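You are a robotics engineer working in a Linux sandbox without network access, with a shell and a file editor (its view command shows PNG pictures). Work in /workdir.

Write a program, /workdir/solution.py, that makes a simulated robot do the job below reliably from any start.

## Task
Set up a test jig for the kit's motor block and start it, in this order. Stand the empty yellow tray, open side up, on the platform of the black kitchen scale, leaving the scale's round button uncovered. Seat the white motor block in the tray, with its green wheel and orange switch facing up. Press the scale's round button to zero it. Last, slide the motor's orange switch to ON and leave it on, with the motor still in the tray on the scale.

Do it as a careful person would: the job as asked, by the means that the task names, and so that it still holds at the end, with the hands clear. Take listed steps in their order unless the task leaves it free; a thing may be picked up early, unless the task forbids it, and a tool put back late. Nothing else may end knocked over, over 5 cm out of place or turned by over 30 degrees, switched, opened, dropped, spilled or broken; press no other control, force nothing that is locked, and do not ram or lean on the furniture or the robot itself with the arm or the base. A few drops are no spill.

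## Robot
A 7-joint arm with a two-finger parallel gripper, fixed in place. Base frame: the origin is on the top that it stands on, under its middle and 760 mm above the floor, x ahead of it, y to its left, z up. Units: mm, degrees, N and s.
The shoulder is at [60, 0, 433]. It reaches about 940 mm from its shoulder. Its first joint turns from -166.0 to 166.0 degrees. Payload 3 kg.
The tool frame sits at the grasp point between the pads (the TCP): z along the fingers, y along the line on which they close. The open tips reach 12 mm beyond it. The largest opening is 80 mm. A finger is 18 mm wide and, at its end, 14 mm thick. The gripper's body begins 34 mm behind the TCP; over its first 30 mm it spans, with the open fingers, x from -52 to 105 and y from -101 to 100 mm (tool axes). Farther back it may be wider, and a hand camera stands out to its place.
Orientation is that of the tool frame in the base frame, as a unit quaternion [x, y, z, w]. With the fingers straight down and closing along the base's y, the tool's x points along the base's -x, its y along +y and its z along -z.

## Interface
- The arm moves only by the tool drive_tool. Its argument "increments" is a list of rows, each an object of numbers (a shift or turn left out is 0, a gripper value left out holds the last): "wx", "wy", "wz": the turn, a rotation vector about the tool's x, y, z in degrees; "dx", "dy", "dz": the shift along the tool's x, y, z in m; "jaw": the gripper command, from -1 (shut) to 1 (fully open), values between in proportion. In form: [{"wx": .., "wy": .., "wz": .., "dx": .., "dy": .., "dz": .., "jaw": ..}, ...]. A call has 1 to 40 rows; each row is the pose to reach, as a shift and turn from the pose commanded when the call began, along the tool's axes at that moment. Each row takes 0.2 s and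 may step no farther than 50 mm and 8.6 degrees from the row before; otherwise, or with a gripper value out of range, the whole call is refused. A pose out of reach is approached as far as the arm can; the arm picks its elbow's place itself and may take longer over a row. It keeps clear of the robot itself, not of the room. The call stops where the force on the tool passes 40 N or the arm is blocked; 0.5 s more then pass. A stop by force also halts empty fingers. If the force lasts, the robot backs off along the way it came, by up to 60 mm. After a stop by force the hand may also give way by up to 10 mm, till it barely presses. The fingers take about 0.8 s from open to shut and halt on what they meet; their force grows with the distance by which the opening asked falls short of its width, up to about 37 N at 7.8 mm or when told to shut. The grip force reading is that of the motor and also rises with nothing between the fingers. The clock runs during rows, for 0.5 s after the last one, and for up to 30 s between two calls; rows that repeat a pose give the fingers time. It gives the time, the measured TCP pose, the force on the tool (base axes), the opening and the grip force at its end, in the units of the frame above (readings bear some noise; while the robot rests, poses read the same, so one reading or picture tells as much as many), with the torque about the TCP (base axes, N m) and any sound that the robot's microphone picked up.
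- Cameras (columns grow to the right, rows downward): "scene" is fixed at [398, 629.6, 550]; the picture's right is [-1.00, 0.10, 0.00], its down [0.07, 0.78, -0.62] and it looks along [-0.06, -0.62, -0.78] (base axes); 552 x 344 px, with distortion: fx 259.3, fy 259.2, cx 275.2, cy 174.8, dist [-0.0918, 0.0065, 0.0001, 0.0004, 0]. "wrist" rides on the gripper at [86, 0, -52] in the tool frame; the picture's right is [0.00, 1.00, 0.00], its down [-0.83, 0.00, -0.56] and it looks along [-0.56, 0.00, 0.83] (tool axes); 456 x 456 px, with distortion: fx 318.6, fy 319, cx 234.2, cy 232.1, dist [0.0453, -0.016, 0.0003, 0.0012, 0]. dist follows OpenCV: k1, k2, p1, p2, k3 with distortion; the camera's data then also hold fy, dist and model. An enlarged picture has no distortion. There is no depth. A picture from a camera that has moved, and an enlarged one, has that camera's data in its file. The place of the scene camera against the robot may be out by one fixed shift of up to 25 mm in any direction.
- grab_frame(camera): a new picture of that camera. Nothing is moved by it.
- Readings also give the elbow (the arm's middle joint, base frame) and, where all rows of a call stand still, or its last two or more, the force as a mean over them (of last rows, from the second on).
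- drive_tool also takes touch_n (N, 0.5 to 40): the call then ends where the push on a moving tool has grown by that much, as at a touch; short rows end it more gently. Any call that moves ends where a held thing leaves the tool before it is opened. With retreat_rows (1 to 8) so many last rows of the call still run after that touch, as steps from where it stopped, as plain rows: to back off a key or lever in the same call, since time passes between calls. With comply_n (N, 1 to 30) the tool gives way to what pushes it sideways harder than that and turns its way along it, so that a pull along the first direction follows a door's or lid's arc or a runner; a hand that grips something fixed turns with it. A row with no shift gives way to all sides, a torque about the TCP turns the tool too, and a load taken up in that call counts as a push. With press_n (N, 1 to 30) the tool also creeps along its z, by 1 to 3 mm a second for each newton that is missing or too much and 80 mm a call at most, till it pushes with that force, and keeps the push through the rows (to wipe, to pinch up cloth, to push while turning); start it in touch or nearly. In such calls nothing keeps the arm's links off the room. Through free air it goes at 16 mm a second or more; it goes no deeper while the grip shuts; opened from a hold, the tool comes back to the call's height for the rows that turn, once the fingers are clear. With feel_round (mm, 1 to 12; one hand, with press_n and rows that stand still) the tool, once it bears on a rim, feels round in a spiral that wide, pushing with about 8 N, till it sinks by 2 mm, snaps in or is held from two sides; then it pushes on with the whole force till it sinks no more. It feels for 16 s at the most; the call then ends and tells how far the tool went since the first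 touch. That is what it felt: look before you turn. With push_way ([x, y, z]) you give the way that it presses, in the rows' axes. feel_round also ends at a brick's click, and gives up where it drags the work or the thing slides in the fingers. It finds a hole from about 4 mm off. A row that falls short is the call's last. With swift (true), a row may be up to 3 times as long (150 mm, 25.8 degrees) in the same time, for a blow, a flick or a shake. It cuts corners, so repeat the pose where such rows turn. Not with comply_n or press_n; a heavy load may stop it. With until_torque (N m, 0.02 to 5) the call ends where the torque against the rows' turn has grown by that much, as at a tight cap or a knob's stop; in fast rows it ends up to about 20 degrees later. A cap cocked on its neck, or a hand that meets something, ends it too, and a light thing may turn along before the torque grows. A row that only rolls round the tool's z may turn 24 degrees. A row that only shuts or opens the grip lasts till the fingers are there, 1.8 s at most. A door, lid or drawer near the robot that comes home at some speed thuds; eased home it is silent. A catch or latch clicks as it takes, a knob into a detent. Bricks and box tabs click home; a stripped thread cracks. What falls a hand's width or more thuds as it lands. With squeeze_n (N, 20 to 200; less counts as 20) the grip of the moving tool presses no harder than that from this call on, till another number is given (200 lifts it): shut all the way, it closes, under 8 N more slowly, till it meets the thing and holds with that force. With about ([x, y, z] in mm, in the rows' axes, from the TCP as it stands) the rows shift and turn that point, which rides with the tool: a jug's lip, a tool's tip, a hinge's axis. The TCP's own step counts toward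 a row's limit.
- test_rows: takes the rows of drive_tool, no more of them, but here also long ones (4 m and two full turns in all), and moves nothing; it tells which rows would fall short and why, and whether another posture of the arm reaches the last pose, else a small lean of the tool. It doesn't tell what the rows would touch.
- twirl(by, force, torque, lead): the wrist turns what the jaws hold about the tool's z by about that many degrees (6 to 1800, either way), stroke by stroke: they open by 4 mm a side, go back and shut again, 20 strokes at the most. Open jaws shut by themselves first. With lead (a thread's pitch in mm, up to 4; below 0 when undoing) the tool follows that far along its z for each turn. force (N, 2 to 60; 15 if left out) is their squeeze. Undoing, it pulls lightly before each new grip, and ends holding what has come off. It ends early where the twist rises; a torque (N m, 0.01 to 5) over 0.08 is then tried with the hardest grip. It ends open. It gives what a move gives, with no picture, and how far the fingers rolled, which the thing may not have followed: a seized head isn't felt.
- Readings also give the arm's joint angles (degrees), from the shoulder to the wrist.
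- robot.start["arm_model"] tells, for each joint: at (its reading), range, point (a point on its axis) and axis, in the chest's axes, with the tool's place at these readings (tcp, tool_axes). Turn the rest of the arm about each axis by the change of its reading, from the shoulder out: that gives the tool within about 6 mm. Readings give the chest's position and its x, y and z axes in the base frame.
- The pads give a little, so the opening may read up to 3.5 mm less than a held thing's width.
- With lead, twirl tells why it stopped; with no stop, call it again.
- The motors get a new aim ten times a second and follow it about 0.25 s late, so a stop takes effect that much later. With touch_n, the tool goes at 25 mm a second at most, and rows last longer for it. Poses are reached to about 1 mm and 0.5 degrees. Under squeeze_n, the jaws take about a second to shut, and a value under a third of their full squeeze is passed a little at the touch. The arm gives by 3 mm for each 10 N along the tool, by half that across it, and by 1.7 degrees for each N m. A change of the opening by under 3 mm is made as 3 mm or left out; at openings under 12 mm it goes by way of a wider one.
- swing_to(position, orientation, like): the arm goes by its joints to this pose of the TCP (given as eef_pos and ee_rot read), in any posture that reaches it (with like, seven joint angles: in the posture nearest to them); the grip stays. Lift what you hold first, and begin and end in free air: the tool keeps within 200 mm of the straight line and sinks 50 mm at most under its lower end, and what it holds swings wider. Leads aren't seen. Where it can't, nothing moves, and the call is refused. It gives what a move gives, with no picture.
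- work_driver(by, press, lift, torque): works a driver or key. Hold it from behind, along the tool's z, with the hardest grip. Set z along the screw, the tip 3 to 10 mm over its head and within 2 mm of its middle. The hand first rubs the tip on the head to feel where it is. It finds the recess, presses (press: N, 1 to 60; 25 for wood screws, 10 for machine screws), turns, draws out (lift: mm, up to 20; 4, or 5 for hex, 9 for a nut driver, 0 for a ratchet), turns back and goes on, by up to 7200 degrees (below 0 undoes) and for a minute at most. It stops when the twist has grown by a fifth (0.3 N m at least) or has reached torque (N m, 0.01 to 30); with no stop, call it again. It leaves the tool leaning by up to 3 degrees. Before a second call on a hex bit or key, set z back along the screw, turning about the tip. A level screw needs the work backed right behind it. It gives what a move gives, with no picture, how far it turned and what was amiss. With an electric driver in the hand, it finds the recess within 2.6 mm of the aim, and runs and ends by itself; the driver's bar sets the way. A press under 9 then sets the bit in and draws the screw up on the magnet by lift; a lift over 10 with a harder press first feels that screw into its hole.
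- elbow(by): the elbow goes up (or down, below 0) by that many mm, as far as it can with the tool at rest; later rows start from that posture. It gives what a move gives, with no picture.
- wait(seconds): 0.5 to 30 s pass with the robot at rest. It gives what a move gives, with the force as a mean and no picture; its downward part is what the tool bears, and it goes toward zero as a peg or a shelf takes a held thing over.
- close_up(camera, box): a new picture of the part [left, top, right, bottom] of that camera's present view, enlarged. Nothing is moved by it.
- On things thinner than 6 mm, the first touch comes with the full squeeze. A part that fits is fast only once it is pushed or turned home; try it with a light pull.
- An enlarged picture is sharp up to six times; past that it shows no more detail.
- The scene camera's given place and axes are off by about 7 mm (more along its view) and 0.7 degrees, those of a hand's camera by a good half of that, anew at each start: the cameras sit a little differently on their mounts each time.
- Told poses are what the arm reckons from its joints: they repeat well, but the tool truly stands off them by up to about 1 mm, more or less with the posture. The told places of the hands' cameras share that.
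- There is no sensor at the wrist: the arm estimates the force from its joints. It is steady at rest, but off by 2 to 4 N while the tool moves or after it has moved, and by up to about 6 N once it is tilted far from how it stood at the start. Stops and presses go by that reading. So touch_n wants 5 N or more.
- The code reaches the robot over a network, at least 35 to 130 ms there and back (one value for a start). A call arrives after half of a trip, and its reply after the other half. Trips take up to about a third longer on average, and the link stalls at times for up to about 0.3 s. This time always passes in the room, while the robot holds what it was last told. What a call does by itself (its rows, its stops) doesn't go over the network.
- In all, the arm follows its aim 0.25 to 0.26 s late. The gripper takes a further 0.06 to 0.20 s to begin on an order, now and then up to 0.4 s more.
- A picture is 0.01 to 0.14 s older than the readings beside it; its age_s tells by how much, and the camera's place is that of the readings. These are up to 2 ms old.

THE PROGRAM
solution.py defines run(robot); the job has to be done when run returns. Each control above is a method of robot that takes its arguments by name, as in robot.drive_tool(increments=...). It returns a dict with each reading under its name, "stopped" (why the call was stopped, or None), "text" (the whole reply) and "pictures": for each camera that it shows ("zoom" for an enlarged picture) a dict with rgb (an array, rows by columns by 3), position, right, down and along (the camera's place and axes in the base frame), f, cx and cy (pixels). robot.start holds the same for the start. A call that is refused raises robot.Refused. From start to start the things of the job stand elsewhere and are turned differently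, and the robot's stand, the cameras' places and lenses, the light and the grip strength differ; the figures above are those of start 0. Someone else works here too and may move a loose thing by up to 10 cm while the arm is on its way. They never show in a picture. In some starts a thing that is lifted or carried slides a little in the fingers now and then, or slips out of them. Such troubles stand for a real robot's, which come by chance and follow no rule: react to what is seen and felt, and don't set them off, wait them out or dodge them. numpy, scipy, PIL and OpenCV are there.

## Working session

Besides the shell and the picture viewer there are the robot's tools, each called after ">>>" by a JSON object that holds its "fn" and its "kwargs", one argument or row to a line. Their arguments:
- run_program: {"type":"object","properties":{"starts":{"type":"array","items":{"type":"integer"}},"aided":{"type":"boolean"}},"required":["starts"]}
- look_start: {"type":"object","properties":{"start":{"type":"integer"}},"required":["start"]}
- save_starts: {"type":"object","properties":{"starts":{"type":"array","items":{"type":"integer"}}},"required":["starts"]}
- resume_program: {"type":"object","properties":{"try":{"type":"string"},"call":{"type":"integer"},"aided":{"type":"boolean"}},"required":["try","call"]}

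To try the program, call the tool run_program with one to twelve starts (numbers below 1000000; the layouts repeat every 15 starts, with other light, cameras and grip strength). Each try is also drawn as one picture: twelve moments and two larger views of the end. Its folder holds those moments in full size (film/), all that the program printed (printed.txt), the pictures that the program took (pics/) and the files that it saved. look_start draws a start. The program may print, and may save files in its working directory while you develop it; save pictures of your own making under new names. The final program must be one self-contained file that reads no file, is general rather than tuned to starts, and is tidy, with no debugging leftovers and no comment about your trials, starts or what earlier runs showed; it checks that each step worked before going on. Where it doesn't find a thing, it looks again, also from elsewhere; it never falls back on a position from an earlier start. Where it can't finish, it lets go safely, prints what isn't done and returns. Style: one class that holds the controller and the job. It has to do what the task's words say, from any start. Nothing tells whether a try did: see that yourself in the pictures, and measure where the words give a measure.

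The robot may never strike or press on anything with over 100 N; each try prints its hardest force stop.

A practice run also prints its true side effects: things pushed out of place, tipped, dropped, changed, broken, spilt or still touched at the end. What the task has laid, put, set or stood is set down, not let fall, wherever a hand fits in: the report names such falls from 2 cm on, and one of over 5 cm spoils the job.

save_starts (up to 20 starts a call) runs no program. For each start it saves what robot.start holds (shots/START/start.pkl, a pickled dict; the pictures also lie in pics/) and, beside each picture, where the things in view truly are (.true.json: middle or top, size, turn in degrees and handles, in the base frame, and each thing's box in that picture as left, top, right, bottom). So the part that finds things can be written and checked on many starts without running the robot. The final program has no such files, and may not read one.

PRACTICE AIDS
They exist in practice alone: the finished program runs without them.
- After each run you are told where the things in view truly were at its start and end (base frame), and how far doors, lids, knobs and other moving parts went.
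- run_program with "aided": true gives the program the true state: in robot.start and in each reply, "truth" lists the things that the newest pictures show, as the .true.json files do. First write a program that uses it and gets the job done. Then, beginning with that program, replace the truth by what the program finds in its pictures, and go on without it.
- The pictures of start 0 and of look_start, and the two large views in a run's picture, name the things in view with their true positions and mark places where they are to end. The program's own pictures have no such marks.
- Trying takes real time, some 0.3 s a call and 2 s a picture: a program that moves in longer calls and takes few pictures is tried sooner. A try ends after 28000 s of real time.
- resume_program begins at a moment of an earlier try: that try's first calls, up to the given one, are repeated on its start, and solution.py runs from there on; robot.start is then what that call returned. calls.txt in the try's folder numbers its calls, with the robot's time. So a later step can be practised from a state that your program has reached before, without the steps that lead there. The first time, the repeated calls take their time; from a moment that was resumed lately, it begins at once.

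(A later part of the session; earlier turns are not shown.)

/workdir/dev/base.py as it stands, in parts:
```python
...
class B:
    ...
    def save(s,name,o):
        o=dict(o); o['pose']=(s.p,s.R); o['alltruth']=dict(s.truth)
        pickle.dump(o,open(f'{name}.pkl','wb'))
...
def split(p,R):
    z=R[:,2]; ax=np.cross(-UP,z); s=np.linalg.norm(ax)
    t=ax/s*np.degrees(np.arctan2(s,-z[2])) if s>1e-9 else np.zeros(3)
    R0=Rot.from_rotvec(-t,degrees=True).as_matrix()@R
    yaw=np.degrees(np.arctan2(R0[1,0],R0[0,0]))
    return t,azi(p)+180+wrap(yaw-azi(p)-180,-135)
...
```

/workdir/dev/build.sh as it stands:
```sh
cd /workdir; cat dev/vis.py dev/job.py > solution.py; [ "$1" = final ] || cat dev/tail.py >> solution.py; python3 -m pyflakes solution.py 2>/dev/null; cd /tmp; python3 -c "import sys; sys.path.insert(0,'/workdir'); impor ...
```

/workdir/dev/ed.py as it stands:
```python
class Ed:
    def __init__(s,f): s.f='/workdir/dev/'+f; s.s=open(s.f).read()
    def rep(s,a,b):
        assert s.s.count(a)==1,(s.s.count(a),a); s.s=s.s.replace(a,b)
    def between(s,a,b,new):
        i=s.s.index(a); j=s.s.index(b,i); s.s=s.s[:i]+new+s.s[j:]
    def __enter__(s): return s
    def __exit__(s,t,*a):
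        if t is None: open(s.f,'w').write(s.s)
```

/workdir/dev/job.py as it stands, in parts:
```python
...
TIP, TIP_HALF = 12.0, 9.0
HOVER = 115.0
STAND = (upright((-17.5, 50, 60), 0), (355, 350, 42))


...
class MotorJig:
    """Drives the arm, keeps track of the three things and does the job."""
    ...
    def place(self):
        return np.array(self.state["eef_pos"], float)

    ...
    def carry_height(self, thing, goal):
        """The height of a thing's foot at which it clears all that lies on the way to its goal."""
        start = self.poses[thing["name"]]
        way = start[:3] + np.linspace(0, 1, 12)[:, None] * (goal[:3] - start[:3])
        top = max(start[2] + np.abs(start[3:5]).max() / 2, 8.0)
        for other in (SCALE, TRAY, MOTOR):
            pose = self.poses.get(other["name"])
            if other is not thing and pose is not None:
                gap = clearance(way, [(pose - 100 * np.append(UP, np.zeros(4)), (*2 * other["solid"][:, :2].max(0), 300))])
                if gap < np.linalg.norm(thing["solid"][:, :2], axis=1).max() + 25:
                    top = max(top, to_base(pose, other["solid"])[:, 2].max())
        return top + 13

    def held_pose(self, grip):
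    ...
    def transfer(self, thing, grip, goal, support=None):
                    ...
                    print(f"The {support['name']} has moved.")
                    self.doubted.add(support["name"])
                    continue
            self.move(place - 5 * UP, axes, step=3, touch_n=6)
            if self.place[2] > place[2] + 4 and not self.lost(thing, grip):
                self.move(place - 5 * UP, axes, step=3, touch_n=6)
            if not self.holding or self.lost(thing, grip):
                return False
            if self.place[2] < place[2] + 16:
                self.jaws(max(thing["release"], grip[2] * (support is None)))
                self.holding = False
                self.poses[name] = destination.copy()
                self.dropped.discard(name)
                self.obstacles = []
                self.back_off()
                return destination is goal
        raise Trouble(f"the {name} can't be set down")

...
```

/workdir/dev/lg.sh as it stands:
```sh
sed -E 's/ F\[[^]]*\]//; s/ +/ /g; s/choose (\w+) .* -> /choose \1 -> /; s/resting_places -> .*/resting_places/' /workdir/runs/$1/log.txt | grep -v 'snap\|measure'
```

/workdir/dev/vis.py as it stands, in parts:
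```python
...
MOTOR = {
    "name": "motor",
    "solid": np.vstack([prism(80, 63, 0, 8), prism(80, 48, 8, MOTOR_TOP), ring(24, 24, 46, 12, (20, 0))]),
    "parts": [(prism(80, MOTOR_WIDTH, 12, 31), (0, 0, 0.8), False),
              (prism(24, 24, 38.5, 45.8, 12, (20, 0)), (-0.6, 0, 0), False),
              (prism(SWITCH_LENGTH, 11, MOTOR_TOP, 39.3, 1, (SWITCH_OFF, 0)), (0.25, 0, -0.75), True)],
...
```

```bash
cd /workdir; for s in 3 30 39; do echo == $s; cat runs/009_start$s/printed.txt; bash dev/lg.sh 009_start$s | grep -n 'follow\|locate\|grasp\|transfer' | cut -c1-170 | head -30; done
```

```text
== 3
The tray has moved.
Done: tray on the scale
Done: motor in the tray
Done: scale zeroed
Done: motor switched on
9: locate scale -> [294.8 267.1 1.7 -0.4 -0.1 225.2 0. ] 
17:locate tray -> [432.4 412.6 0.3 -0. -0. 108.5 0. ] 
20: follow tray view -> True [433.4 412.8 0.8 0. -0.1 108.6 0. ]
22: follow tray view -> False [433.4 412.8 0.8 0. -0.1 108.6 0. ]
23: grasp tray ([ 0. -58. 23.],R,34,0.00) -> False 
24:transfer tray ([ 0. -58. 23.],R,34,0.00) [309.1 256.6 17.9 0. 0. 405.3 0. ] support=scale -> False 
28:locate tray -> [504.8 429.5 0.1 -0. -0. 108.7 0. ] 
31: follow tray view -> True [505.1 429.6 0.6 -0. -0. 108.7 0. ]
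33: follow tray view -> True [505.4 429.6 0.9 -0. -0.1 108.7 0. ]
35: follow tray view -> True [505.6 429.5 0.9 -0. -0.1 108.5 0. ]
37: grasp tray ([ 0. 58. 23.],R,34,0.00) -> True 
41: follow scale view limit=8.00 -> True [296.4 268.8 0.2 -0.1 0. 225.1 0. ]
45:transfer tray ([ 0. 58. 23.],R,34,0.00) [309.1 256.6 17.9 0. 0. 405.3 0. ] support=scale -> True 
48:locate tray -> [308.5 257.2 18.3 0. -0. 45.9 0. ] 
49:follow scale view -> True [296.3 268.9 0.1 -0.1 0. 225.3 0. ]
52:locate motor -> [586. 644.9 0. -0. 0. 347.3 0. ] 
57: follow motor view -> True [584.4 644.6 0.2 0. -0. 347.3 -0. ]
59: follow motor view -> True [584.2 644.8 0.2 0. -0. 347.2 -0. ]
61: follow motor view -> True [584. 645.1 0.4 -0. -0.1 347.3 -0. ]
63: grasp motor ([-10. 0. 25.7],R,80,3.54) -> True 
70:transfer motor ([-10. 0. 25.7],R,80,3.54) [515.1 557.9 0. 0. 0. 347.3 0. ] -> True 
73:locate motor -> [515.9 560.1 0.1 0. 0. 2.7 0. ] 
76: follow motor view -> True [515. 560.5 0.4 0. -0. 2.7 -0. ]
78: follow motor view -> True [514.6 560.2 0.8 0. -0. 2.8 -0. ]
80: follow motor view -> True [514.7 560.6 1.3 0. -0. 2.7 -0. ]
82: grasp motor ([ 0. 0. 25.],R,76,0.00) -> True 
86: follow tray view limit=8.00 -> True [308.9 256.9 19.1 0. 0. 46. 0. ]
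90:transfer motor ([ 0. 0. 25.],R,76,0.00) [308.5 257.2 22.3 0. 0. 225.9 0. ] support=tray -> True 
93:locate motor -> [308.2 257.5 23. -0. -0. 226.2 0. ] 
95: follow scale view -> True [297.1 269.4 -0.1 -0.1 0. 225.4 0. ]
== 30
The tray has moved.
Done: tray on the scale
Done: motor in the tray
Done: scale zeroed
Done: motor switched on
8: locate scale -> [303.9 263.8 2.1 -0.2 0.2 225.3 0. ] 
20:locate tray -> [462.3 409.9 0.3 -0. -0. 56.5 0. ] 
23: follow tray view -> True [462.3 409.5 0.7 -0. -0.1 56.5 0. ]
25: follow tray view -> False [462.3 409.5 0.7 -0. -0.1 56.5 0. ]
26: grasp tray ([ 0. -58. 23.],R,34,0.00) -> False 
27:transfer tray ([ 0. -58. 23.],R,34,0.00) [309.3 256.9 17.8 0. 0. 405.8 0. ] support=scale -> False 
31:locate tray -> [529.9 346.9 0.3 -0. -0. 56.4 0. ] 
34: follow tray view -> True [528.6 344.3 0.5 -0. -0.1 56.6 0. ]
36: follow tray view -> True [528.4 344.2 0.8 -0. -0.1 56.6 0. ]
38: follow tray view -> True [528.2 344.2 0.8 -0. -0.1 56.5 0. ]
40: grasp tray ([ 0. -58. 23.],R,34,0.00) -> True 
44: follow scale view limit=8.00 -> True [294.9 268.4 -0.2 -0. 0.1 225.6 0. ]
49:transfer tray ([ 0. -58. 23.],R,34,0.00) [309.3 256.9 17.8 0. 0. 405.8 0. ] support=scale -> True 
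52:locate tray -> [307.9 259.4 18.2 0. -0. 46.2 0. ] 
53:follow scale view -> True [294.1 270.1 -0.2 -0. 0. 225.8 0. ]
56:locate motor -> [636.9 587.5 0.1 -0. 0. 302.5 -0. ] 
61: follow motor view -> True [638. 586.8 -0. 0. 0. 302.4 -0. ]
63: follow motor view -> True [637. 586.8 -0.2 0. -0. 302.4 -0. ]
65: follow motor view -> True [636.3 588.3 0.5 0. -0. 302.6 -0. ]
67: grasp motor ([20. -0. 26.3],R,80,6.69) -> True 
75:transfer motor ([20. -0. 26.3],R,80,6.69) [564.5 513.8 0. 0. 0. 302.5 0. ] -> True 
78:locate motor -> [570.2 528.2 -0.1 -0. 0. 282.8 0. ] 
81: follow motor view -> True [571.3 527.5 0.1 -0. 0. 282.7 0. ]
83: follow motor view -> True [570.8 527. 0.2 -0. 0. 282.7 0. ]
85: follow motor view -> True [571.2 527.5 0.7 -0. 0. 282.6 0. ]
87: grasp motor ([ 0. 0. 25.],R,76,0.00) -> True 
91: follow tray view limit=8.00 -> True [309.3 258.4 18.4 -0. 0. 46.4 0. ]
95:transfer motor ([ 0. 0. 25.],R,76,0.00) [307.9 259.4 22.2 0. 0. 226.2 0. ] support=tray -> True 
98:locate motor -> [307.6 260.1 22.4 -0. -0. 226.7 -0. ] 
100: follow scale view -> True [296.9 269.9 -0.4 -0.1 0. 225.9 0. ]
== 39
The tray has moved.
Done: tray on the scale
Done: motor in the tray
Done: scale zeroed
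Done: motor switched on
8: locate scale -> [333.9 307.1 -6.2 -0.3 0.2 225.1 0. ] 
16:locate tray -> [542.8 409.6 0.3 -0. 0. 145.8 0. ] 
19: follow tray view -> True [543.1 409.1 0.6 0. -0. 145.8 0. ]
21: follow tray view -> False [543.1 409.1 0.6 0. -0. 145.8 0. ]
22: grasp tray ([ 0. -58. 23.],R,34,0.00) -> False 
23:transfer tray ([ 0. -58. 23.],R,34,0.00) [345.4 292.7 17.9 0. 0. 405.2 0. ] support=scale -> False 
27:locate tray -> [487.3 476.7 0.3 -0. -0. 146.7 0. ] 
30: follow tray view -> True [487.6 476.5 0.6 0. -0.1 146.6 0. ]
32: follow tray view -> True [487.6 476.3 0.8 0. -0.1 146.6 0. ]
34: follow tray view -> True [487.7 476.2 0.8 0. -0.1 146.7 0. ]
36: grasp tray ([ 0. -58. 23.],R,34,0.00) -> True 
40: follow scale view limit=8.00 -> True [332.9 304.7 -0.1 -0. -0. 225.1 0. ]
44:transfer tray ([ 0. -58. 23.],R,34,0.00) [345.4 292.7 17.9 0. 0. 405.2 0. ] support=scale -> True 
47:locate tray -> [343.5 293.5 18.3 0. -0. 45.5 0. ] 
48:follow scale view -> True [332.4 305.3 -0.1 -0. -0. 225.1 0. ]
51:locate motor -> [646. 508.8 -0. -0. 0. 274.5 0. ] 
54: follow motor view -> True [646. 508.3 0.1 -0. 0. 274.6 0. ]
56: follow motor view -> True [645.9 508.3 0.3 -0. 0. 274.5 0. ]
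58: follow motor view -> True [645.9 508.9 0.1 -0. -0. 274.6 0. ]
60: grasp motor ([12. 0. 25.],R,76,1.00) -> True 
64: follow tray view limit=8.00 -> True [344.1 292.8 18.4 0. -0. 45.7 0. ]
68:transfer motor ([12. 0. 25.],R,76,1.00) [343.5 293.5 22.3 0. 0. 225.5 0. ] support=tray -> True 
71:locate motor -> [344.3 295. 22.4 -0. -0. 225.7 -0. ] 
73: follow scale view -> True [333. 305.5 -0.3 -0.1 -0. 225.2 0. ]
81: follow scale view -> True [333.1 305.5 -0.5 -0.1 -0. 225.2 0. ]
```

```bash
cd /workdir; ls runs/009_start39; ls runs | tail -30
```

```text
calls.txt
film
film.png
log.txt
pics
printed.txt
solution.py
005_start0
005_start14
005_start3
005_start4
006_start15
006_start17
006_start18
006_start20
006_start21
006_start22
006_start23
006_start24
006_start25
006_start26
006_start27
006_start28
007_start30
007_start31
008_start30
008_start32
008_start33
008_start34
008_start35
008_start36
009_start3
009_start30
009_start37
009_start38
009_start39
009_start40
```

View /workdir/runs/009_start39/film.png

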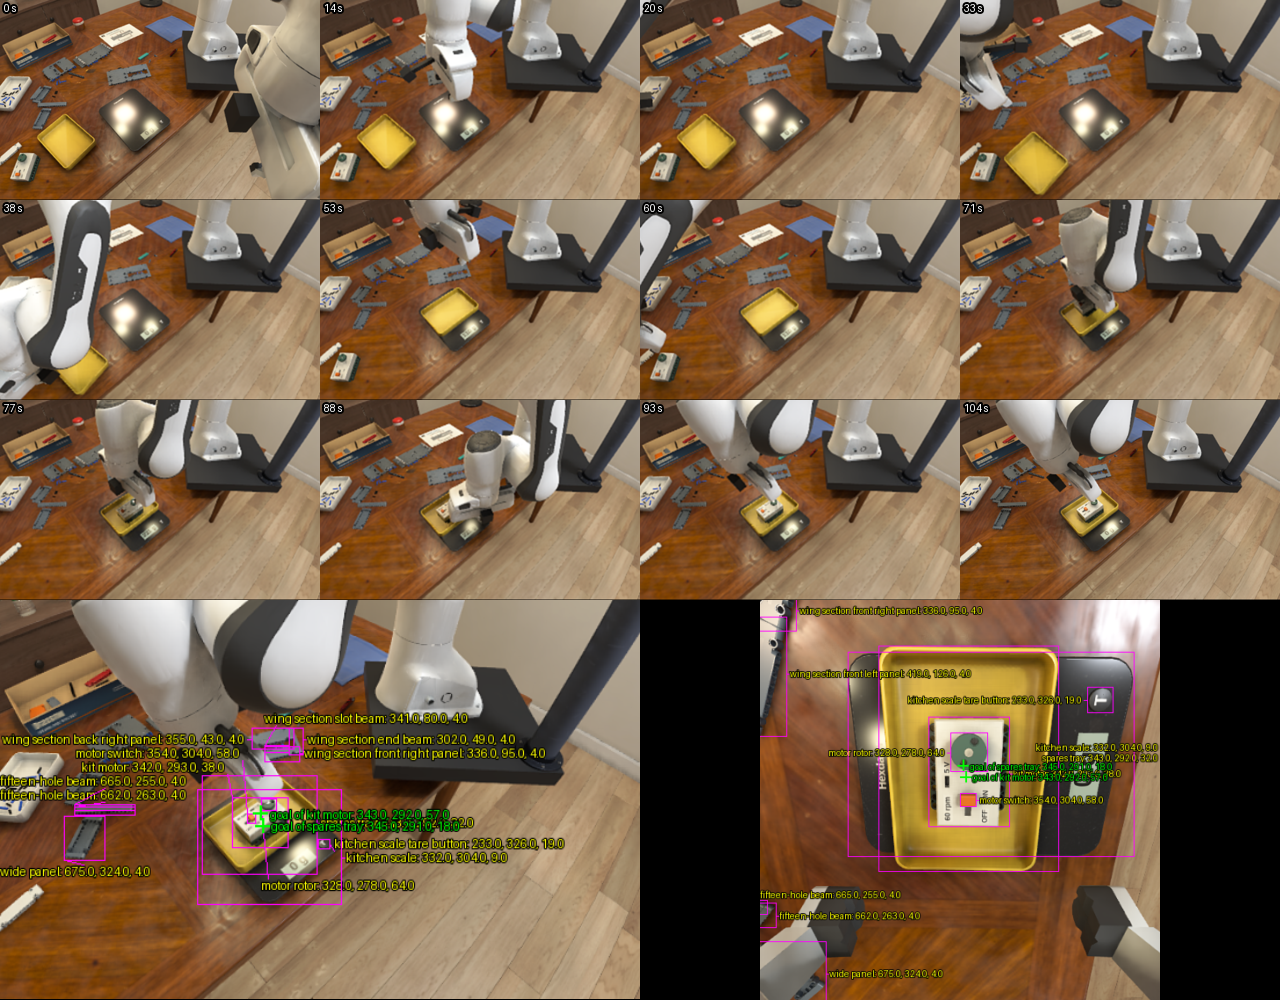

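>>> {"fn": "run_program", "kwargs": {
  "starts": [41,42,43,44,46,47]
}}

```text
start 41: the program ran to its end; ended at 75 s after 50 calls; force stops 0; side effects: none; picture: runs/010_start41/film.png
truly, at the start (base frame, mm): spares tray middle [485.0, 409.0, 14.0], turned -30.0 degrees; kitchen scale pan top [310.0, 256.0, 18.0], turned -135.0 degrees; kit motor middle [568.0, 633.0, 16.0], turned -115.0 degrees; spares tray top [485.0, 409.0, 4.0], turned -30.0 degrees; kitchen scale middle [297.0, 269.0, 9.0], turned -135.0 degrees; wing section front left panel middle [383.0, 90.0, 4.0], turned -160.0 degrees; wing section middle panel middle [392.0, 68.0, 4.0], turned -160.0 degrees; wing section front right panel middle [301.0, 60.0, 4.0], turned -160.0 degrees; fifteen-hole beam middle [627.0, 228.0, 4.0], turned -175.0 degrees; wide panel middle [639.0, 289.0, 4.0], turned -90.0 degrees; fifteen-hole beam middle [629.0, 219.0, 4.0], turned -175.0 degrees; wing section back left panel middle [403.0, 38.0, 4.0], turned -160.0 degrees; wing section slot beam middle [306.0, 45.0, 4.0], turned -160.0 degrees; short pin middle [639.0, 182.0, 2.0], turned 164.0 degrees; short pin middle [635.0, 160.0, 2.0], turned 99.0 degrees; short pin middle [641.0, 160.0, 2.0], turned 98.0 degrees
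truly, at the end (base frame, mm): spares tray middle [310.0, 257.0, 32.0], turned -135.0 degrees; kitchen scale pan top [310.0, 256.0, 18.0], turned -135.0 degrees; kit motor middle [568.0, 633.0, 16.0], turned -115.0 degrees; spares tray top [310.0, 257.0, 22.0], turned -135.0 degrees; motor switch middle [579.0, 659.0, 36.0], slid to 0.0 (shut 0.0, open 12.0); motor rotor middle [559.0, 615.0, 42.0], turned to 0.0 degrees (shut 0.0, open 360.0); narrow panel middle [700.0, 431.0, 4.0], turned -123.0 degrees; pencil middle [905.0, 566.0, 4.0], turned -55.0 degrees; wide panel middle [639.0, 289.0, 4.0], turned -90.0 degrees; fifteen-hole beam middle [627.0, 228.0, 4.0], turned -175.0 degrees; fifteen-hole beam middle [629.0, 219.0, 4.0], turned -175.0 degrees
truly, parts that move: kitchen scale tare button slides from 0 (shut) to 2 (open) mm: -0 at the start, -0 to -0 on the way, -0 at the end; motor switch slides from 0 (shut) to 12 (open) mm: 0 at the start, 0 to 0 on the way, 0 at the end; motor rotor turns from 0 (shut) to 360 (open) degrees: -0 at the start, -0 to -0 on the way, 0 at the end
Done: tray on the scale
Stopped: the motor can't be set down. Not done: motor in the tray, scale zeroed, motor switched on.

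start 42: the program ran to its end; ended at 91 s after 61 calls; force stops 0; side effects: none; picture: runs/010_start42/film.png
truly, at the start (base frame, mm): spares tray middle [495.0, 424.0, 14.0], turned -45.0 degrees; kitchen scale pan top [345.0, 291.0, 18.0], turned -135.0 degrees; kit motor middle [521.0, 613.0, 16.0], turned 17.0 degrees; spares tray top [495.0, 424.0, 4.0], turned -45.0 degrees; kitchen scale tare button middle [233.0, 326.0, 19.0], slid to -0.0 (shut 0.0, open 2.0); motor switch middle [494.0, 605.0, 36.0], slid to 0.0 (shut 0.0, open 12.0); kitchen scale middle [332.0, 304.0, 9.0], turned -135.0 degrees; wing section front left panel middle [419.0, 126.0, 4.0], turned -160.0 degrees; wing section front right panel middle [336.0, 95.0, 4.0], turned -160.0 degrees; wing section middle panel middle [427.0, 103.0, 4.0], turned -160.0 degrees; wing section slot beam middle [341.0, 80.0, 4.0], turned -160.0 degrees; wing section long pin middle [341.0, 80.0, 4.0], turned -70.0 degrees; wing section long pin middle [326.0, 75.0, 4.0], turned -70.0 degrees; wing section back left panel middle [438.0, 73.0, 4.0], turned -160.0 degrees; wing section back right panel middle [355.0, 43.0, 4.0], turned -160.0 degrees; wing section end beam middle [302.0, 49.0, 4.0], turned -70.0 degrees
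truly, at the end (base frame, mm): spares tray middle [346.0, 292.0, 32.0], turned -135.0 degrees; kitchen scale pan top [345.0, 291.0, 18.0], turned -135.0 degrees; kit motor middle [348.0, 294.0, 38.0], turned 46.0 degrees; spares tray top [346.0, 292.0, 22.0], turned -135.0 degrees; kitchen scale tare button middle [233.0, 326.0, 19.0], slid to -0.0 (shut 0.0, open 2.0); motor switch middle [337.0, 283.0, 58.0], slid to 12.0 (shut 0.0, open 12.0); motor rotor middle [362.0, 308.0, 64.0], turned to 1539.8 degrees (shut 0.0, open 360.0); kitchen scale middle [332.0, 304.0, 9.0], turned -135.0 degrees; wing section front left panel middle [419.0, 126.0, 4.0], turned -160.0 degrees; wing section front right panel middle [336.0, 95.0, 4.0], turned -160.0 degrees; wing section middle panel middle [427.0, 103.0, 4.0], turned -160.0 degrees; wing section slot beam middle [341.0, 80.0, 4.0], turned -160.0 degrees; wing section back left panel middle [438.0, 73.0, 4.0], turned -160.0 degrees; wing section back right panel middle [355.0, 43.0, 4.0], turned -160.0 degrees; wing section end beam middle [302.0, 49.0, 4.0], turned -70.0 degrees; fifteen-hole beam middle [662.0, 263.0, 4.0], turned -175.0 degrees
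truly, parts that move: kitchen scale tare button slides from 0 (shut) to 2 (open) mm: -0 at the start, -0 to 1.5 on the way, -0 at the end; motor switch slides from 0 (shut) to 12 (open) mm: 0 at the start, 0 to 12 on the way, 12 at the end; motor rotor turns from 0 (shut) to 360 (open) degrees: -0 at the start, -0 to 1539.8 on the way, 1539.8 at the end
Done: tray on the scale
Done: motor in the tray
Done: scale zeroed
Done: motor switched on

start 43: the program ran to its end; ended at 137 s after 82 calls; force stops 0; side effects: none; picture: runs/010_start43/film.png
truly, at the start (base frame, mm): spares tray middle [530.0, 460.0, 14.0], turned -45.0 degrees; kitchen scale pan top [380.0, 327.0, 18.0], turned -135.0 degrees; kit motor middle [624.0, 525.0, 16.0], turned -39.0 degrees; spares tray top [530.0, 460.0, 4.0], turned -45.0 degrees; kitchen scale tare button middle [268.0, 361.0, 19.0], slid to -0.0 (shut 0.0, open 2.0); wing section right edge pin middle [457.0, 81.0, 4.0], turned -70.0 degrees; short pin middle [468.0, 74.0, 2.0], turned -157.0 degrees; wing section back left panel middle [473.0, 108.0, 4.0], turned -160.0 degrees; wing section left edge pin middle [503.0, 98.0, 4.0], turned -70.0 degrees; wing section back right panel middle [391.0, 78.0, 4.0], turned -160.0 degrees; large section short pin middle [543.0, -35.0, 4.0], turned -129.0 degrees; large section tee joiner middle [546.0, -32.0, 4.0], turned -39.0 degrees; pin pusher middle [357.0, -22.0, 5.0], turned -130.0 degrees; large section long pin middle [556.0, -20.0, 4.0], turned 141.0 degrees; large section long pin middle [566.0, -7.0, 4.0], turned 141.0 degrees; large section short pin middle [573.0, 7.0, 4.0], turned -39.0 degrees
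truly, at the end (base frame, mm): spares tray middle [381.0, 327.0, 32.0], turned -135.0 degrees; kitchen scale pan top [380.0, 327.0, 18.0], turned -135.0 degrees; kit motor middle [378.0, 326.0, 38.0], turned -135.0 degrees; spares tray top [381.0, 327.0, 22.0], turned -135.0 degrees; kitchen scale tare button middle [268.0, 361.0, 19.0], slid to -0.0 (shut 0.0, open 2.0); motor switch middle [389.0, 337.0, 58.0], slid to 12.0 (shut 0.0, open 12.0); motor rotor middle [364.0, 311.0, 64.0], turned to 1511.0 degrees (shut 0.0, open 360.0); kitchen scale middle [368.0, 339.0, 9.0], turned -135.0 degrees; wing section front left panel middle [454.0, 161.0, 4.0], turned -160.0 degrees; wing section front right panel middle [371.0, 131.0, 4.0], turned -160.0 degrees; wing section middle panel middle [462.0, 138.0, 4.0], turned -160.0 degrees; wing section slot beam middle [377.0, 116.0, 4.0], turned -160.0 degrees; wing section back left panel middle [473.0, 108.0, 4.0], turned -160.0 degrees; wing section back right panel middle [391.0, 78.0, 4.0], turned -160.0 degrees; wing section end beam middle [337.0, 84.0, 4.0], turned -70.0 degrees; fifteen-hole beam middle [697.0, 298.0, 4.0], turned -175.0 degrees
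truly, parts that move: kitchen scale tare button slides from 0 (shut) to 2 (open) mm: -0 at the start, -0 to 1.5 on the way, -0 at the end; motor switch slides from 0 (shut) to 12 (open) mm: 0 at the start, 0 to 12 on the way, 12 at the end; motor rotor turns from 0 (shut) to 360 (open) degrees: 0 at the start, 0 to 1511 on the way, 1511 at the end
Done: tray on the scale
The motor has moved.
Done: motor in the tray
Done: scale zeroed
Done: motor switched on

start 44: the program ran to its end; ended at 138 s after 86 calls; force stops 0; side effects: none; picture: runs/010_start44/film.png
truly, at the start (base frame, mm): spares tray middle [505.0, 396.0, 14.0], turned 159.0 degrees; kitchen scale pan top [345.0, 291.0, 18.0], turned -135.0 degrees; kit motor middle [641.0, 610.0, 16.0], turned -121.0 degrees; spares tray top [505.0, 396.0, 4.0], turned 159.0 degrees; kitchen scale tare button middle [233.0, 326.0, 19.0], slid to -0.0 (shut 0.0, open 2.0); motor switch middle [655.0, 634.0, 36.0], slid to 0.0 (shut 0.0, open 12.0)
truly, at the end (base frame, mm): spares tray middle [344.0, 293.0, 32.0], turned 45.0 degrees; kitchen scale pan top [345.0, 291.0, 18.0], turned -135.0 degrees; kit motor middle [343.0, 292.0, 38.0], turned -134.0 degrees; spares tray top [344.0, 293.0, 22.0], turned 45.0 degrees; kitchen scale tare button middle [233.0, 326.0, 19.0], slid to -0.0 (shut 0.0, open 2.0); motor switch middle [354.0, 303.0, 58.0], slid to 12.0 (shut 0.0, open 12.0); motor rotor middle [329.0, 277.0, 64.0], turned to 1503.8 degrees (shut 0.0, open 360.0); kitchen scale middle [332.0, 304.0, 9.0], turned -135.0 degrees; wing section front left panel middle [419.0, 126.0, 4.0], turned -160.0 degrees; wing section front right panel middle [336.0, 95.0,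 4.0], turned -160.0 degrees; wing section middle panel middle [427.0, 103.0, 4.0], turned -160.0 degrees; wing section slot beam middle [341.0, 80.0, 4.0], turned -160.0 degrees; wing section back left panel middle [438.0, 73.0, 4.0], turned -160.0 degrees; wing section back right panel middle [355.0, 43.0, 4.0], turned -160.0 degrees; wing section end beam middle [302.0, 49.0, 4.0], turned -70.0 degrees; fifteen-hole beam middle [662.0, 263.0, 4.0], turned -175.0 degrees
truly, parts that move: kitchen scale tare button slides from 0 (shut) to 2 (open) mm: -0 at the start, -0 to 1.6 on the way, -0 at the end; motor switch slides from 0 (shut) to 12 (open) mm: 0 at the start, 0 to 12 on the way, 12 at the end; motor rotor turns from 0 (shut) to 360 (open) degrees: -0 at the start, -0 to 1503.8 on the way, 1503.8 at the end
The tray has moved.
Done: tray on the scale
Done: motor in the tray
Done: scale zeroed
Done: motor switched on

start 46: the program ran to its end; ended at 96 s after 65 calls; force stops 0; side effects: none; picture: runs/010_start46/film.png
truly, at the start (base frame, mm): spares tray middle [560.0, 445.0, 14.0], turned -163.0 degrees; kitchen scale pan top [380.0, 327.0, 18.0], turned -135.0 degrees; kit motor middle [447.0, 544.0, 16.0], turned -116.0 degrees; spares tray top [560.0, 445.0, 4.0], turned -163.0 degrees; kitchen scale tare button middle [268.0, 361.0, 19.0], slid to -0.0 (shut 0.0, open 2.0); motor switch middle [459.0, 570.0, 36.0], slid to 0.0 (shut 0.0, open 12.0); kitchen scale middle [368.0, 339.0, 9.0], turned -135.0 degrees; wing section front left panel middle [454.0, 161.0, 4.0], turned -160.0 degrees; wing section middle panel middle [462.0, 138.0, 4.0], turned -160.0 degrees; motor rotor middle [438.0, 526.0,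 42.0], turned to -0.0 degrees (shut 0.0, open 360.0); wing section back left panel middle [473.0, 108.0, 4.0], turned -160.0 degrees; wing section front right panel middle [371.0, 131.0, 4.0], turned -160.0 degrees; wing section left edge pin middle [503.0, 98.0, 4.0], turned -70.0 degrees; wing section slot beam middle [377.0, 116.0, 4.0], turned -160.0 degrees; wing section long pin middle [377.0, 116.0, 4.0], turned -70.0 degrees; wing section right edge pin middle [458.0, 81.0, 4.0], turned -70.0 degrees
truly, at the end (base frame, mm): spares tray middle [380.0, 326.0, 32.0], turned -135.0 degrees; kitchen scale pan top [380.0, 327.0, 18.0], turned -135.0 degrees; kit motor middle [379.0, 325.0, 38.0], turned -135.0 degrees; spares tray top [380.0, 326.0, 22.0], turned -135.0 degrees; kitchen scale tare button middle [268.0, 361.0, 19.0], slid to -0.0 (shut 0.0, open 2.0); motor switch middle [391.0, 336.0, 58.0], slid to 12.0 (shut 0.0, open 12.0); motor rotor middle [365.0, 310.0, 64.0], turned to 1525.4 degrees (shut 0.0, open 360.0); kitchen scale middle [368.0, 339.0, 9.0], turned -135.0 degrees; wing section front left panel middle [454.0, 161.0, 4.0], turned -160.0 degrees; wing section front right panel middle [371.0, 131.0, 4.0], turned -160.0 degrees; wing section back right panel middle [391.0, 78.0, 4.0], turned -160.0 degrees; wing section end beam middle [337.0, 84.0, 4.0], turned -70.0 degrees; fifteen-hole beam middle [697.0, 298.0, 4.0], turned -175.0 degrees; fifteen-hole beam middle [700.0, 290.0, 4.0], turned -175.0 degrees; wide panel middle [710.0, 359.0, 4.0], turned -90.0 degrees; pin pusher middle [357.0, -22.0, 5.0], turned -130.0 degrees
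truly, parts that move: kitchen scale tare button slides from 0 (shut) to 2 (open) mm: -0 at the start, -0 to 1.6 on the way, -0 at the end; motor switch slides from 0 (shut) to 12 (open) mm: 0 at the start, 0 to 12 on the way, 12 at the end; motor rotor turns from 0 (shut) to 360 (open) degrees: -0 at the start, -0 to 1525.4 on the way, 1525.4 at the end
Done: tray on the scale
Done: motor in the tray
Done: scale zeroed
Done: motor switched on

start 47: the program ran to its end; ended at 119 s after 75 calls; force stops 0; side effects: none; picture: runs/010_start47/film.png
truly, at the start (base frame, mm): spares tray middle [472.0, 464.0, 14.0], turned 133.0 degrees; kitchen scale pan top [345.0, 291.0, 18.0], turned -135.0 degrees; kit motor middle [654.0, 554.0, 16.0], turned 175.0 degrees; spares tray top [472.0, 464.0, 4.0], turned 133.0 degrees; kitchen scale tare button middle [233.0, 326.0, 19.0], slid to -0.0 (shut 0.0, open 2.0); motor switch middle [682.0, 551.0, 36.0], slid to 0.0 (shut 0.0, open 12.0); wing section front left panel middle [419.0, 126.0, 4.0], turned -160.0 degrees; wing section middle panel middle [427.0, 103.0, 4.0], turned -160.0 degrees; wing section back left panel middle [438.0, 73.0, 4.0], turned -160.0 degrees; wing section left edge pin middle [467.0, 62.0, 4.0], turned -70.0 degrees; wing section right edge pin middle [422.0, 46.0, 4.0], turned -70.0 degrees; short pin middle [433.0, 39.0, 2.0], turned -157.0 degrees; wing section front right panel middle [336.0, 95.0, 4.0], turned -160.0 degrees; eleven-hole beam middle [620.0, 93.0, 4.0], turned 161.0 degrees; wing section slot beam middle [341.0, 80.0, 4.0], turned -160.0 degrees; wing section back right panel middle [355.0, 43.0, 4.0], turned -160.0 degrees
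truly, at the end (base frame, mm): spares tray middle [346.0, 292.0, 32.0], turned 45.0 degrees; kitchen scale pan top [345.0, 291.0, 18.0], turned -135.0 degrees; kit motor middle [349.0, 296.0, 38.0], turned 45.0 degrees; spares tray top [346.0, 292.0, 22.0], turned 45.0 degrees; kitchen scale tare button middle [233.0, 326.0, 19.0], slid to -0.0 (shut 0.0, open 2.0); motor switch middle [337.0, 284.0, 58.0], slid to 12.0 (shut 0.0, open 12.0); motor rotor middle [363.0, 310.0, 64.0], turned to 1482.2 degrees (shut 0.0, open 360.0); kitchen scale middle [332.0, 304.0, 9.0], turned -135.0 degrees; wing section front left panel middle [419.0, 126.0, 4.0], turned -160.0 degrees; wing section front right panel middle [336.0, 95.0, 4.0], turned -160.0 degrees; wing section slot beam middle [341.0, 80.0, 4.0], turned -160.0 degrees; wing section back left panel middle [438.0, 73.0, 4.0], turned -160.0 degrees; wing section back right panel middle [355.0, 43.0, 4.0], turned -160.0 degrees; wing section end beam middle [302.0, 49.0, 4.0], turned -70.0 degrees; fifteen-hole beam middle [662.0, 263.0, 4.0], turned -175.0 degrees; fifteen-hole beam middle [665.0, 255.0, 4.0], turned -175.0 degrees
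truly, parts that move: kitchen scale tare button slides from 0 (shut) to 2 (open) mm: -0 at the start, -0 to 1.5 on the way, -0 at the end; motor switch slides from 0 (shut) to 12 (open) mm: 0 at the start, 0 to 12 on the way, 12 at the end; motor rotor turns from 0 (shut) to 360 (open) degrees: 0 at the start, 0 to 1482.2 on the way, 1482.2 at the end
Done: tray on the scale
Done: motor in the tray
Done: scale zeroed
Done: motor switched on
```

```bash
cd /workdir; tail -32 runs/010_start41/log.txt | cut -c1-260; tail -12 runs/010_start41/calls.txt | cut -c1-250
```

```text
follow scale view -> True [297.3 267.9  -0.2  -0.    0.  225.2   0. ]
  move [548.2 608.4 176.9] R opening=80 -> None | t53 p[547.1 609.5 175.5] w80.0 F[-0.6  0.1  0.2] q[ 45  64  12  56 -12  61   4] 
  snap -> view 
  recognise view motor [568.5 633.1   0.2] 170 -> ([568.4 632.8   0.1   0.    0.  245.2   0. ],1.00) 
 measure motor -> True 
locate motor -> [568.4 632.8   0.1   0.    0.  245.2   0. ] 
choose motor [18] (([310.5 256.6  22.3   0.    0.   45.5   0. ],0.00),([310.5 256.6  22.3   0.    0.  225.5   0. ],0.00)) -> None 
resting_places -> (([510.9 561.2   0.    0.    0.  245.2   0. ],0.0),([534.3 542.4   0.    0.    0.  245.2   0. ],0.23462439),([557.7 523.6   0.    0.    0.  245.2   0. ],0.49461067),([492.1 537.8   0.    0.    0.  245.2   0. ],1.6392865),([487.5 580.    0.   
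choose motor [11520] (([510.9 561.2   0.    0.    0.  245.2   0. ],0.0),([534.3 542.4   0.    0.    0.  245.2   0. ],0.23462439),([557.7 523.6   0.    0.    0.  245.2   0. ],0.49461067),([492.1 537.8   0.    0.    0.  245.2   0. ],1.6392865),([487.5 580.    0.
  move [564.2 623.8 135.1] R opening=80 -> None | t55 p[564.  624.5 135.5] w80.0 F[-0.3 -0.2 -0.2] q[ 41  66  15  63 -14  41  -9] 
  snap -> view 
  follow motor view -> True [567.8 632.4   0.2   0.    0.  245.1  -0. ]
  move [563.6 623.4  70.2] R step=20 -> None | t57 p[564.  622.8  70. ] w80.0 F[-0.4  1.   2. ] q[ 42  75  14  56 -15  39 -10] 
  snap -> view 
  follow motor view -> True [567.8 632.9   0.3   0.   -0.  244.9  -0. ]
  move [563.6 623.9  25.3] R step=6 touch_n=7 -> None | t59 p[563.6 623.5  25. ] w80.0 F[1.3 0.1 0.1] q[ 44  84  14  46 -14  40 -11] 
  snap -> view 
  follow motor view -> True [567.6 633.3  -0.3   0.1  -0.  245.3  -0. ]
  jaws 0 -> None | t61 p[563.6 623.2  24.8] w48.0 F[ 0.   0.8 -0.4] q[ 44  84  14  45 -14  40 -11] 
 grasp motor ([10. -0. 25.],R,80,1.21) -> True 
 carry_height motor [510.9 561.2   0.    0.    0.  245.2   0. ] -> 21.00 
 move [563.6 623.2  46. ] step=10 -> None | t62 p[562.9 623.4  45.2] w47.2 F[ 0.3  0.7 -2.1] q[ 43  80  14  51 -14  39 -10] 
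 move [506.7 552.1  46. ] R step=25 -> None | t64 p[506.8 552.2  47.6] w47.2 F[-0.6  0.9 -1.3] q[ 40  61  12  89 -17  20  -5] 
 move [506.7 552.1  20. ] R step=3 touch_n=6 -> stopped in row 4: the  the tool change | t65 p[507.5 553.3  43. ] w47.2 F[-0.3  2.3 -0.1] q[ 40  62  11  88 -17  20  -5] 
 move [506.7 552.1  20. ] R step=3 touch_n=6 -> stopped in row 3: the  the tool change | t67 p[507.3 553.2  43. ] w47.2 F[0.4 2.2 1.3] q[ 40  62  11  88 -17  20  -5] 
 move [507.3 553.2  46. ] step=10 -> None | t67 p[506.8 552.8  45.2] w47.2 F[-1.4  1.5 -0.7] q[ 40  61  12  88 -17  20  -5] 
 move [563.4 624.2  46. ] R step=25 -> None | t69 p[563.3 624.3  47.6] w47.2 F[-0.3 -0.3 -1. ] q[ 43  79  14  51 -14  39 -11] 
 move [563.4 624.2  19.7] R step=3 touch_n=6 -> stopped in row 4: the  the tool change | t70 p[563.8 624.5  43.1] w47.2 F[-0.4  0.8  1.4] q[ 43  80  14  50 -14  39 -11] 
 move [563.4 624.2  19.7] R step=3 touch_n=6 -> stopped in row 3: the  the tool change | t72 p[563.8 624.1  43.1] w47.2 F[1.1 0.7 1.1] q[ 43  80  14  50 -14  39 -11] 
move [563.8 624.1  20. ] step=4 touch_n=6 -> stopped in row 2: the  the tool change | t73 p[563.5 624.1  43.1] w47.2 F[ 0.1 -0.1  0.1] q[ 43  80  14  50 -14  39 -11] 
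jaws 63.20 -> None | t74 p[563.5 624.   43. ] w63.2 F[-0.2 -0.4  0.4] q[ 43  80  14  50 -14  39 -11] 
move [563.5 624.  115. ] step=20 -> None | t75 p[563.1 624.3 114.6] w63.2 F[ 0.1 -0.2 -0.5] q[ 42  68  14  62 -14  40  -9] 
39 61.3 s drive_tool
40 62.5 s drive_tool
41 64.0 s drive_tool
42 65.4 s drive_tool
43 66.6 s drive_tool
44 67.4 s drive_tool
45 69.0 s drive_tool
46 70.4 s drive_tool
47 71.6 s drive_tool
48 72.6 s drive_tool
49 73.8 s drive_tool
50 75.2 s drive_tool
```

View /workdir/runs/010_start41/film.png

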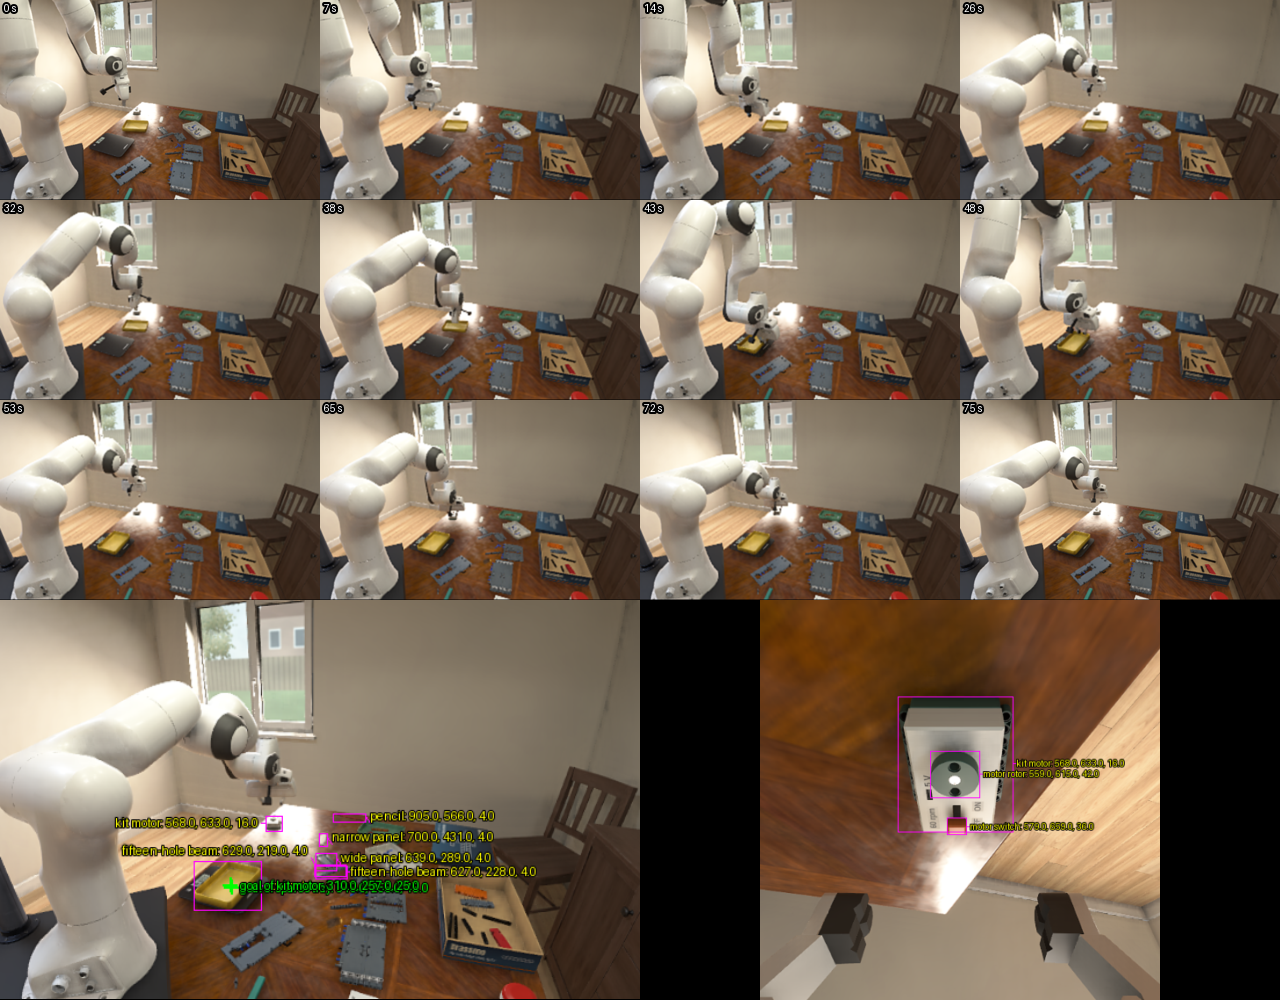

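```bash
cd /workdir; ls runs/010_start41/film runs/010_start41/pics | head -60; grep -n 'choose motor' runs/010_start41/log.txt | sed 's/.* -> //' | cut -c1-200
```

```text
runs/010_start41/film:
00_0s.png
01_7s.png
02_14s.png
03_26s.png
04_32s.png
05_38s.png
06_43s.png
07_48s.png
08_53s.png
09_65s.png
10_72s.png
11_75s.png

runs/010_start41/pics:
000_scene.json
000_scene.png
000_wrist.json
000_wrist.png
003_wrist.json
003_wrist.png
005_wrist.json
005_wrist.png
008_wrist.json
008_wrist.png
011_wrist.json
011_wrist.png
013_wrist.json
013_wrist.png
016_wrist.json
016_wrist.png
018_wrist.json
018_wrist.png
021_wrist.json
021_wrist.png
023_wrist.json
023_wrist.png
025_wrist.json
025_wrist.png
031_wrist.json
031_wrist.png
038_wrist.json
038_wrist.png
040_wrist.json
040_wrist.png
043_wrist.json
043_wrist.png
045_wrist.json
045_wrist.png
048_wrist.json
048_wrist.png
None 
(([10. -0. 25.],R,80,1.21),[510.9 561.2   0.    0.    0.  245.2   0. ]) 
```

```bash
cd /workdir; python3 -c "
from PIL import Image
a=[Image.open('runs/010_start41/film/'+f) for f in ('09_65s.png','10_72s.png')]
print(a[0].size)
W,H=a[0].size
ims=[i.crop((int(W*.33),int(H*.45),int(W*.58),int(H*.75))).resize((500,375),Image.LANCZOS) for i in a]
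w=Image.open('runs/010_start41/pics/048_wrist.png')
o=Image.new('RGB',(1460,460)); o.paste(ims[0],(0,0)); o.paste(ims[1],(500,0)); o.paste(w,(1000,0)); o.save('/tmp/m.png')"
```

```text
(640, 400)
```

View /tmp/m.png

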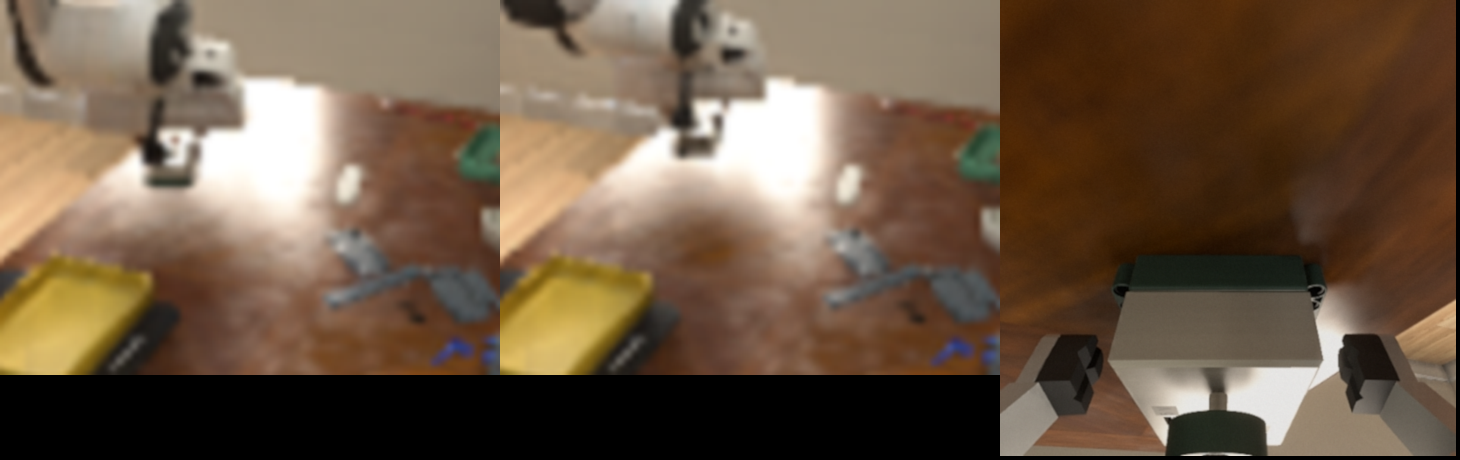

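```bash
cd /workdir; python3 - <<'E'
import glob,re
for f in sorted(glob.glob('runs/0*/log.txt')):
    L=open(f).read().split('\n'); out=[]; th=None
    for i,l in enumerate(L):
        if l.strip().startswith('carry_height'): th=l.split()[1]; h=l.split()[-1]
        m=re.match(r' move \[ *([-\d.]+) +([-\d.]+) +([-\d.]+) *\] R step=3 touch_n=6 .*p\[ *([-\d.]+) +([-\d.]+) +([-\d.]+) *\] w([\d.]+)',l)
        if m and th: out.append('%s%s:%+.1f'%(th[0],h[:2],float(m[6])-float(m[3])-5))
        if l.startswith('transfer'): th=None
    p=open(f.replace('log','printed')).read()
    print(f[5:16],' '.join(out),'slips',p.count('slipped'))
E
```

```text
007_start30  slips 0
007_start31  slips 1
008_start30  slips 0
008_start32  slips 3
008_start33  slips 0
008_start34  slips 0
008_start35  slips 0
008_start36  slips 0
009_start3/ t30:+0.8 m21:+2.7 m59:+0.7 slips 0
009_start30 t30:+5.6 t30:+5.6 m21:+6.3 m21:+6.1 m59:-0.9 slips 0
009_start37 t30:+0.6 m59:+0.0 slips 0
009_start38 t59:+1.1 m59:+0.5 slips 0
009_start39 t30:+1.0 m59:-0.8 slips 0
009_start40 t30:+2.2 m21:-0.2 m59:+0.7 slips 0
010_start41 t30:+8.4 t30:+8.5 m21:+18.0 m21:+18.0 m21:+18.4 m21:+18.4 slips 0
010_start42 t30:+0.7 m59:+0.8 slips 0
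010_start43 t59:+1.3 m21:+1.4 m59:-0.2 slips 0
010_start44 t30:+1.2 m21:-0.4 m59:-0.1 slips 0
010_start46 t59:+0.9 m59:+0.0 slips 0
010_start47 t30:+0.3 m21:-0.6 m59:+0.7 slips 0
```

```bash
cd /workdir; python3 - <<'E'
import sys; sys.path.insert(0,'dev')
from ed import Ed
with Ed('job.py') as e:
    e.rep("HOVER = 115.0\n","HOVER = 115.0\nSLIDE = 21.0  # the most that a thing can sink in the fingers and still be held\n")
    e.rep("        return top + 13\n","        return top + SLIDE\n")
    e.rep("            if self.place[2] < place[2] + 16:\n","            if self.place[2] < place[2] + SLIDE + 2 or destination is origin:\n")
E
for r in runs/00[89]_* runs/010_*; do if grep -q 'has moved' $r/printed.txt; then echo $r; grep -h '^locate \(motor\|tray\)' $r/log.txt | awk '{gsub(/\[/,"");printf "  %s(%d,%d r%d y%d)", $2,$4,$5,sqrt(($4-60)^2+$5^2),$9} END{print ""}'; fi; done
cp dev/tail.py dev/tail0.py
cat >> dev/tail.py <<'E'
_oc=MotorJig.choose; _k=[0]
def _c(self,thing,grips,goals):
    if thing is MOTOR and _k[0]<4:
        _k[0]+=1; return None
    return _oc(self,thing,grips,goals)
MotorJig.choose=_c
E
bash dev/build.sh
```

```text
runs/008_start30
  motor(637,588 r823 y302)  tray(462,410 r574 y56)  tray(307,257 r357 y46)  motor(637,588 r824 y302)  motor(635,587 r822 y302)  motor(636,587 r823 y302)  motor(636,588 r823 y302)  motor(637,586 r823 y302)  motor(637,588 r824 y302)  motor(636,587 r823 y302)  motor(636,587 r823 y302)  motor(636,587 r823 y302)  motor(636,587 r823 y302)
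runs/008_start34
  motor(901,10 r841 y155)  tray(634,9 r574 y102)  tray(450,-35 r392 y0)  motor(901,10 r841 y155)  motor(902,11 r842 y155)  motor(781,8 r721 y155)  motor(451,-34 r392 y180)
runs/008_start35
  motor(625,557 r793 y181)  tray(479,422 r595 y90)  tray(309,257 r358 y45)  motor(625,556 r793 y181)  motor(559,497 r704 y178)  motor(309,259 r359 y46)
runs/009_start3
  tray(432,412 r555 y108)  tray(504,429 r618 y108)  tray(308,257 r357 y45)  motor(586,644 r832 y347)  motor(515,560 r722 y2)  motor(308,257 r357 y226)
runs/009_start30
  tray(462,409 r574 y56)  tray(529,346 r584 y56)  tray(307,259 r358 y46)  motor(636,587 r823 y302)  motor(570,528 r734 y282)  motor(307,260 r359 y226)
runs/009_start39
  tray(542,409 r633 y145)  tray(487,476 r640 y146)  tray(343,293 r408 y45)  motor(646,508 r776 y274)  motor(344,295 r409 y225)
runs/010_start43
  tray(529,460 r657 y135)  tray(380,328 r458 y45)  motor(623,525 r770 y321)  motor(685,529 r819 y316)  motor(611,466 r721 y342)  motor(379,327 r457 y225)
runs/010_start44
  tray(504,397 r596 y158)  tray(554,396 r633 y159)  tray(343,293 r408 y45)  motor(640,610 r842 y239)  motor(557,522 r721 y233)  motor(344,293 r408 y225)
```

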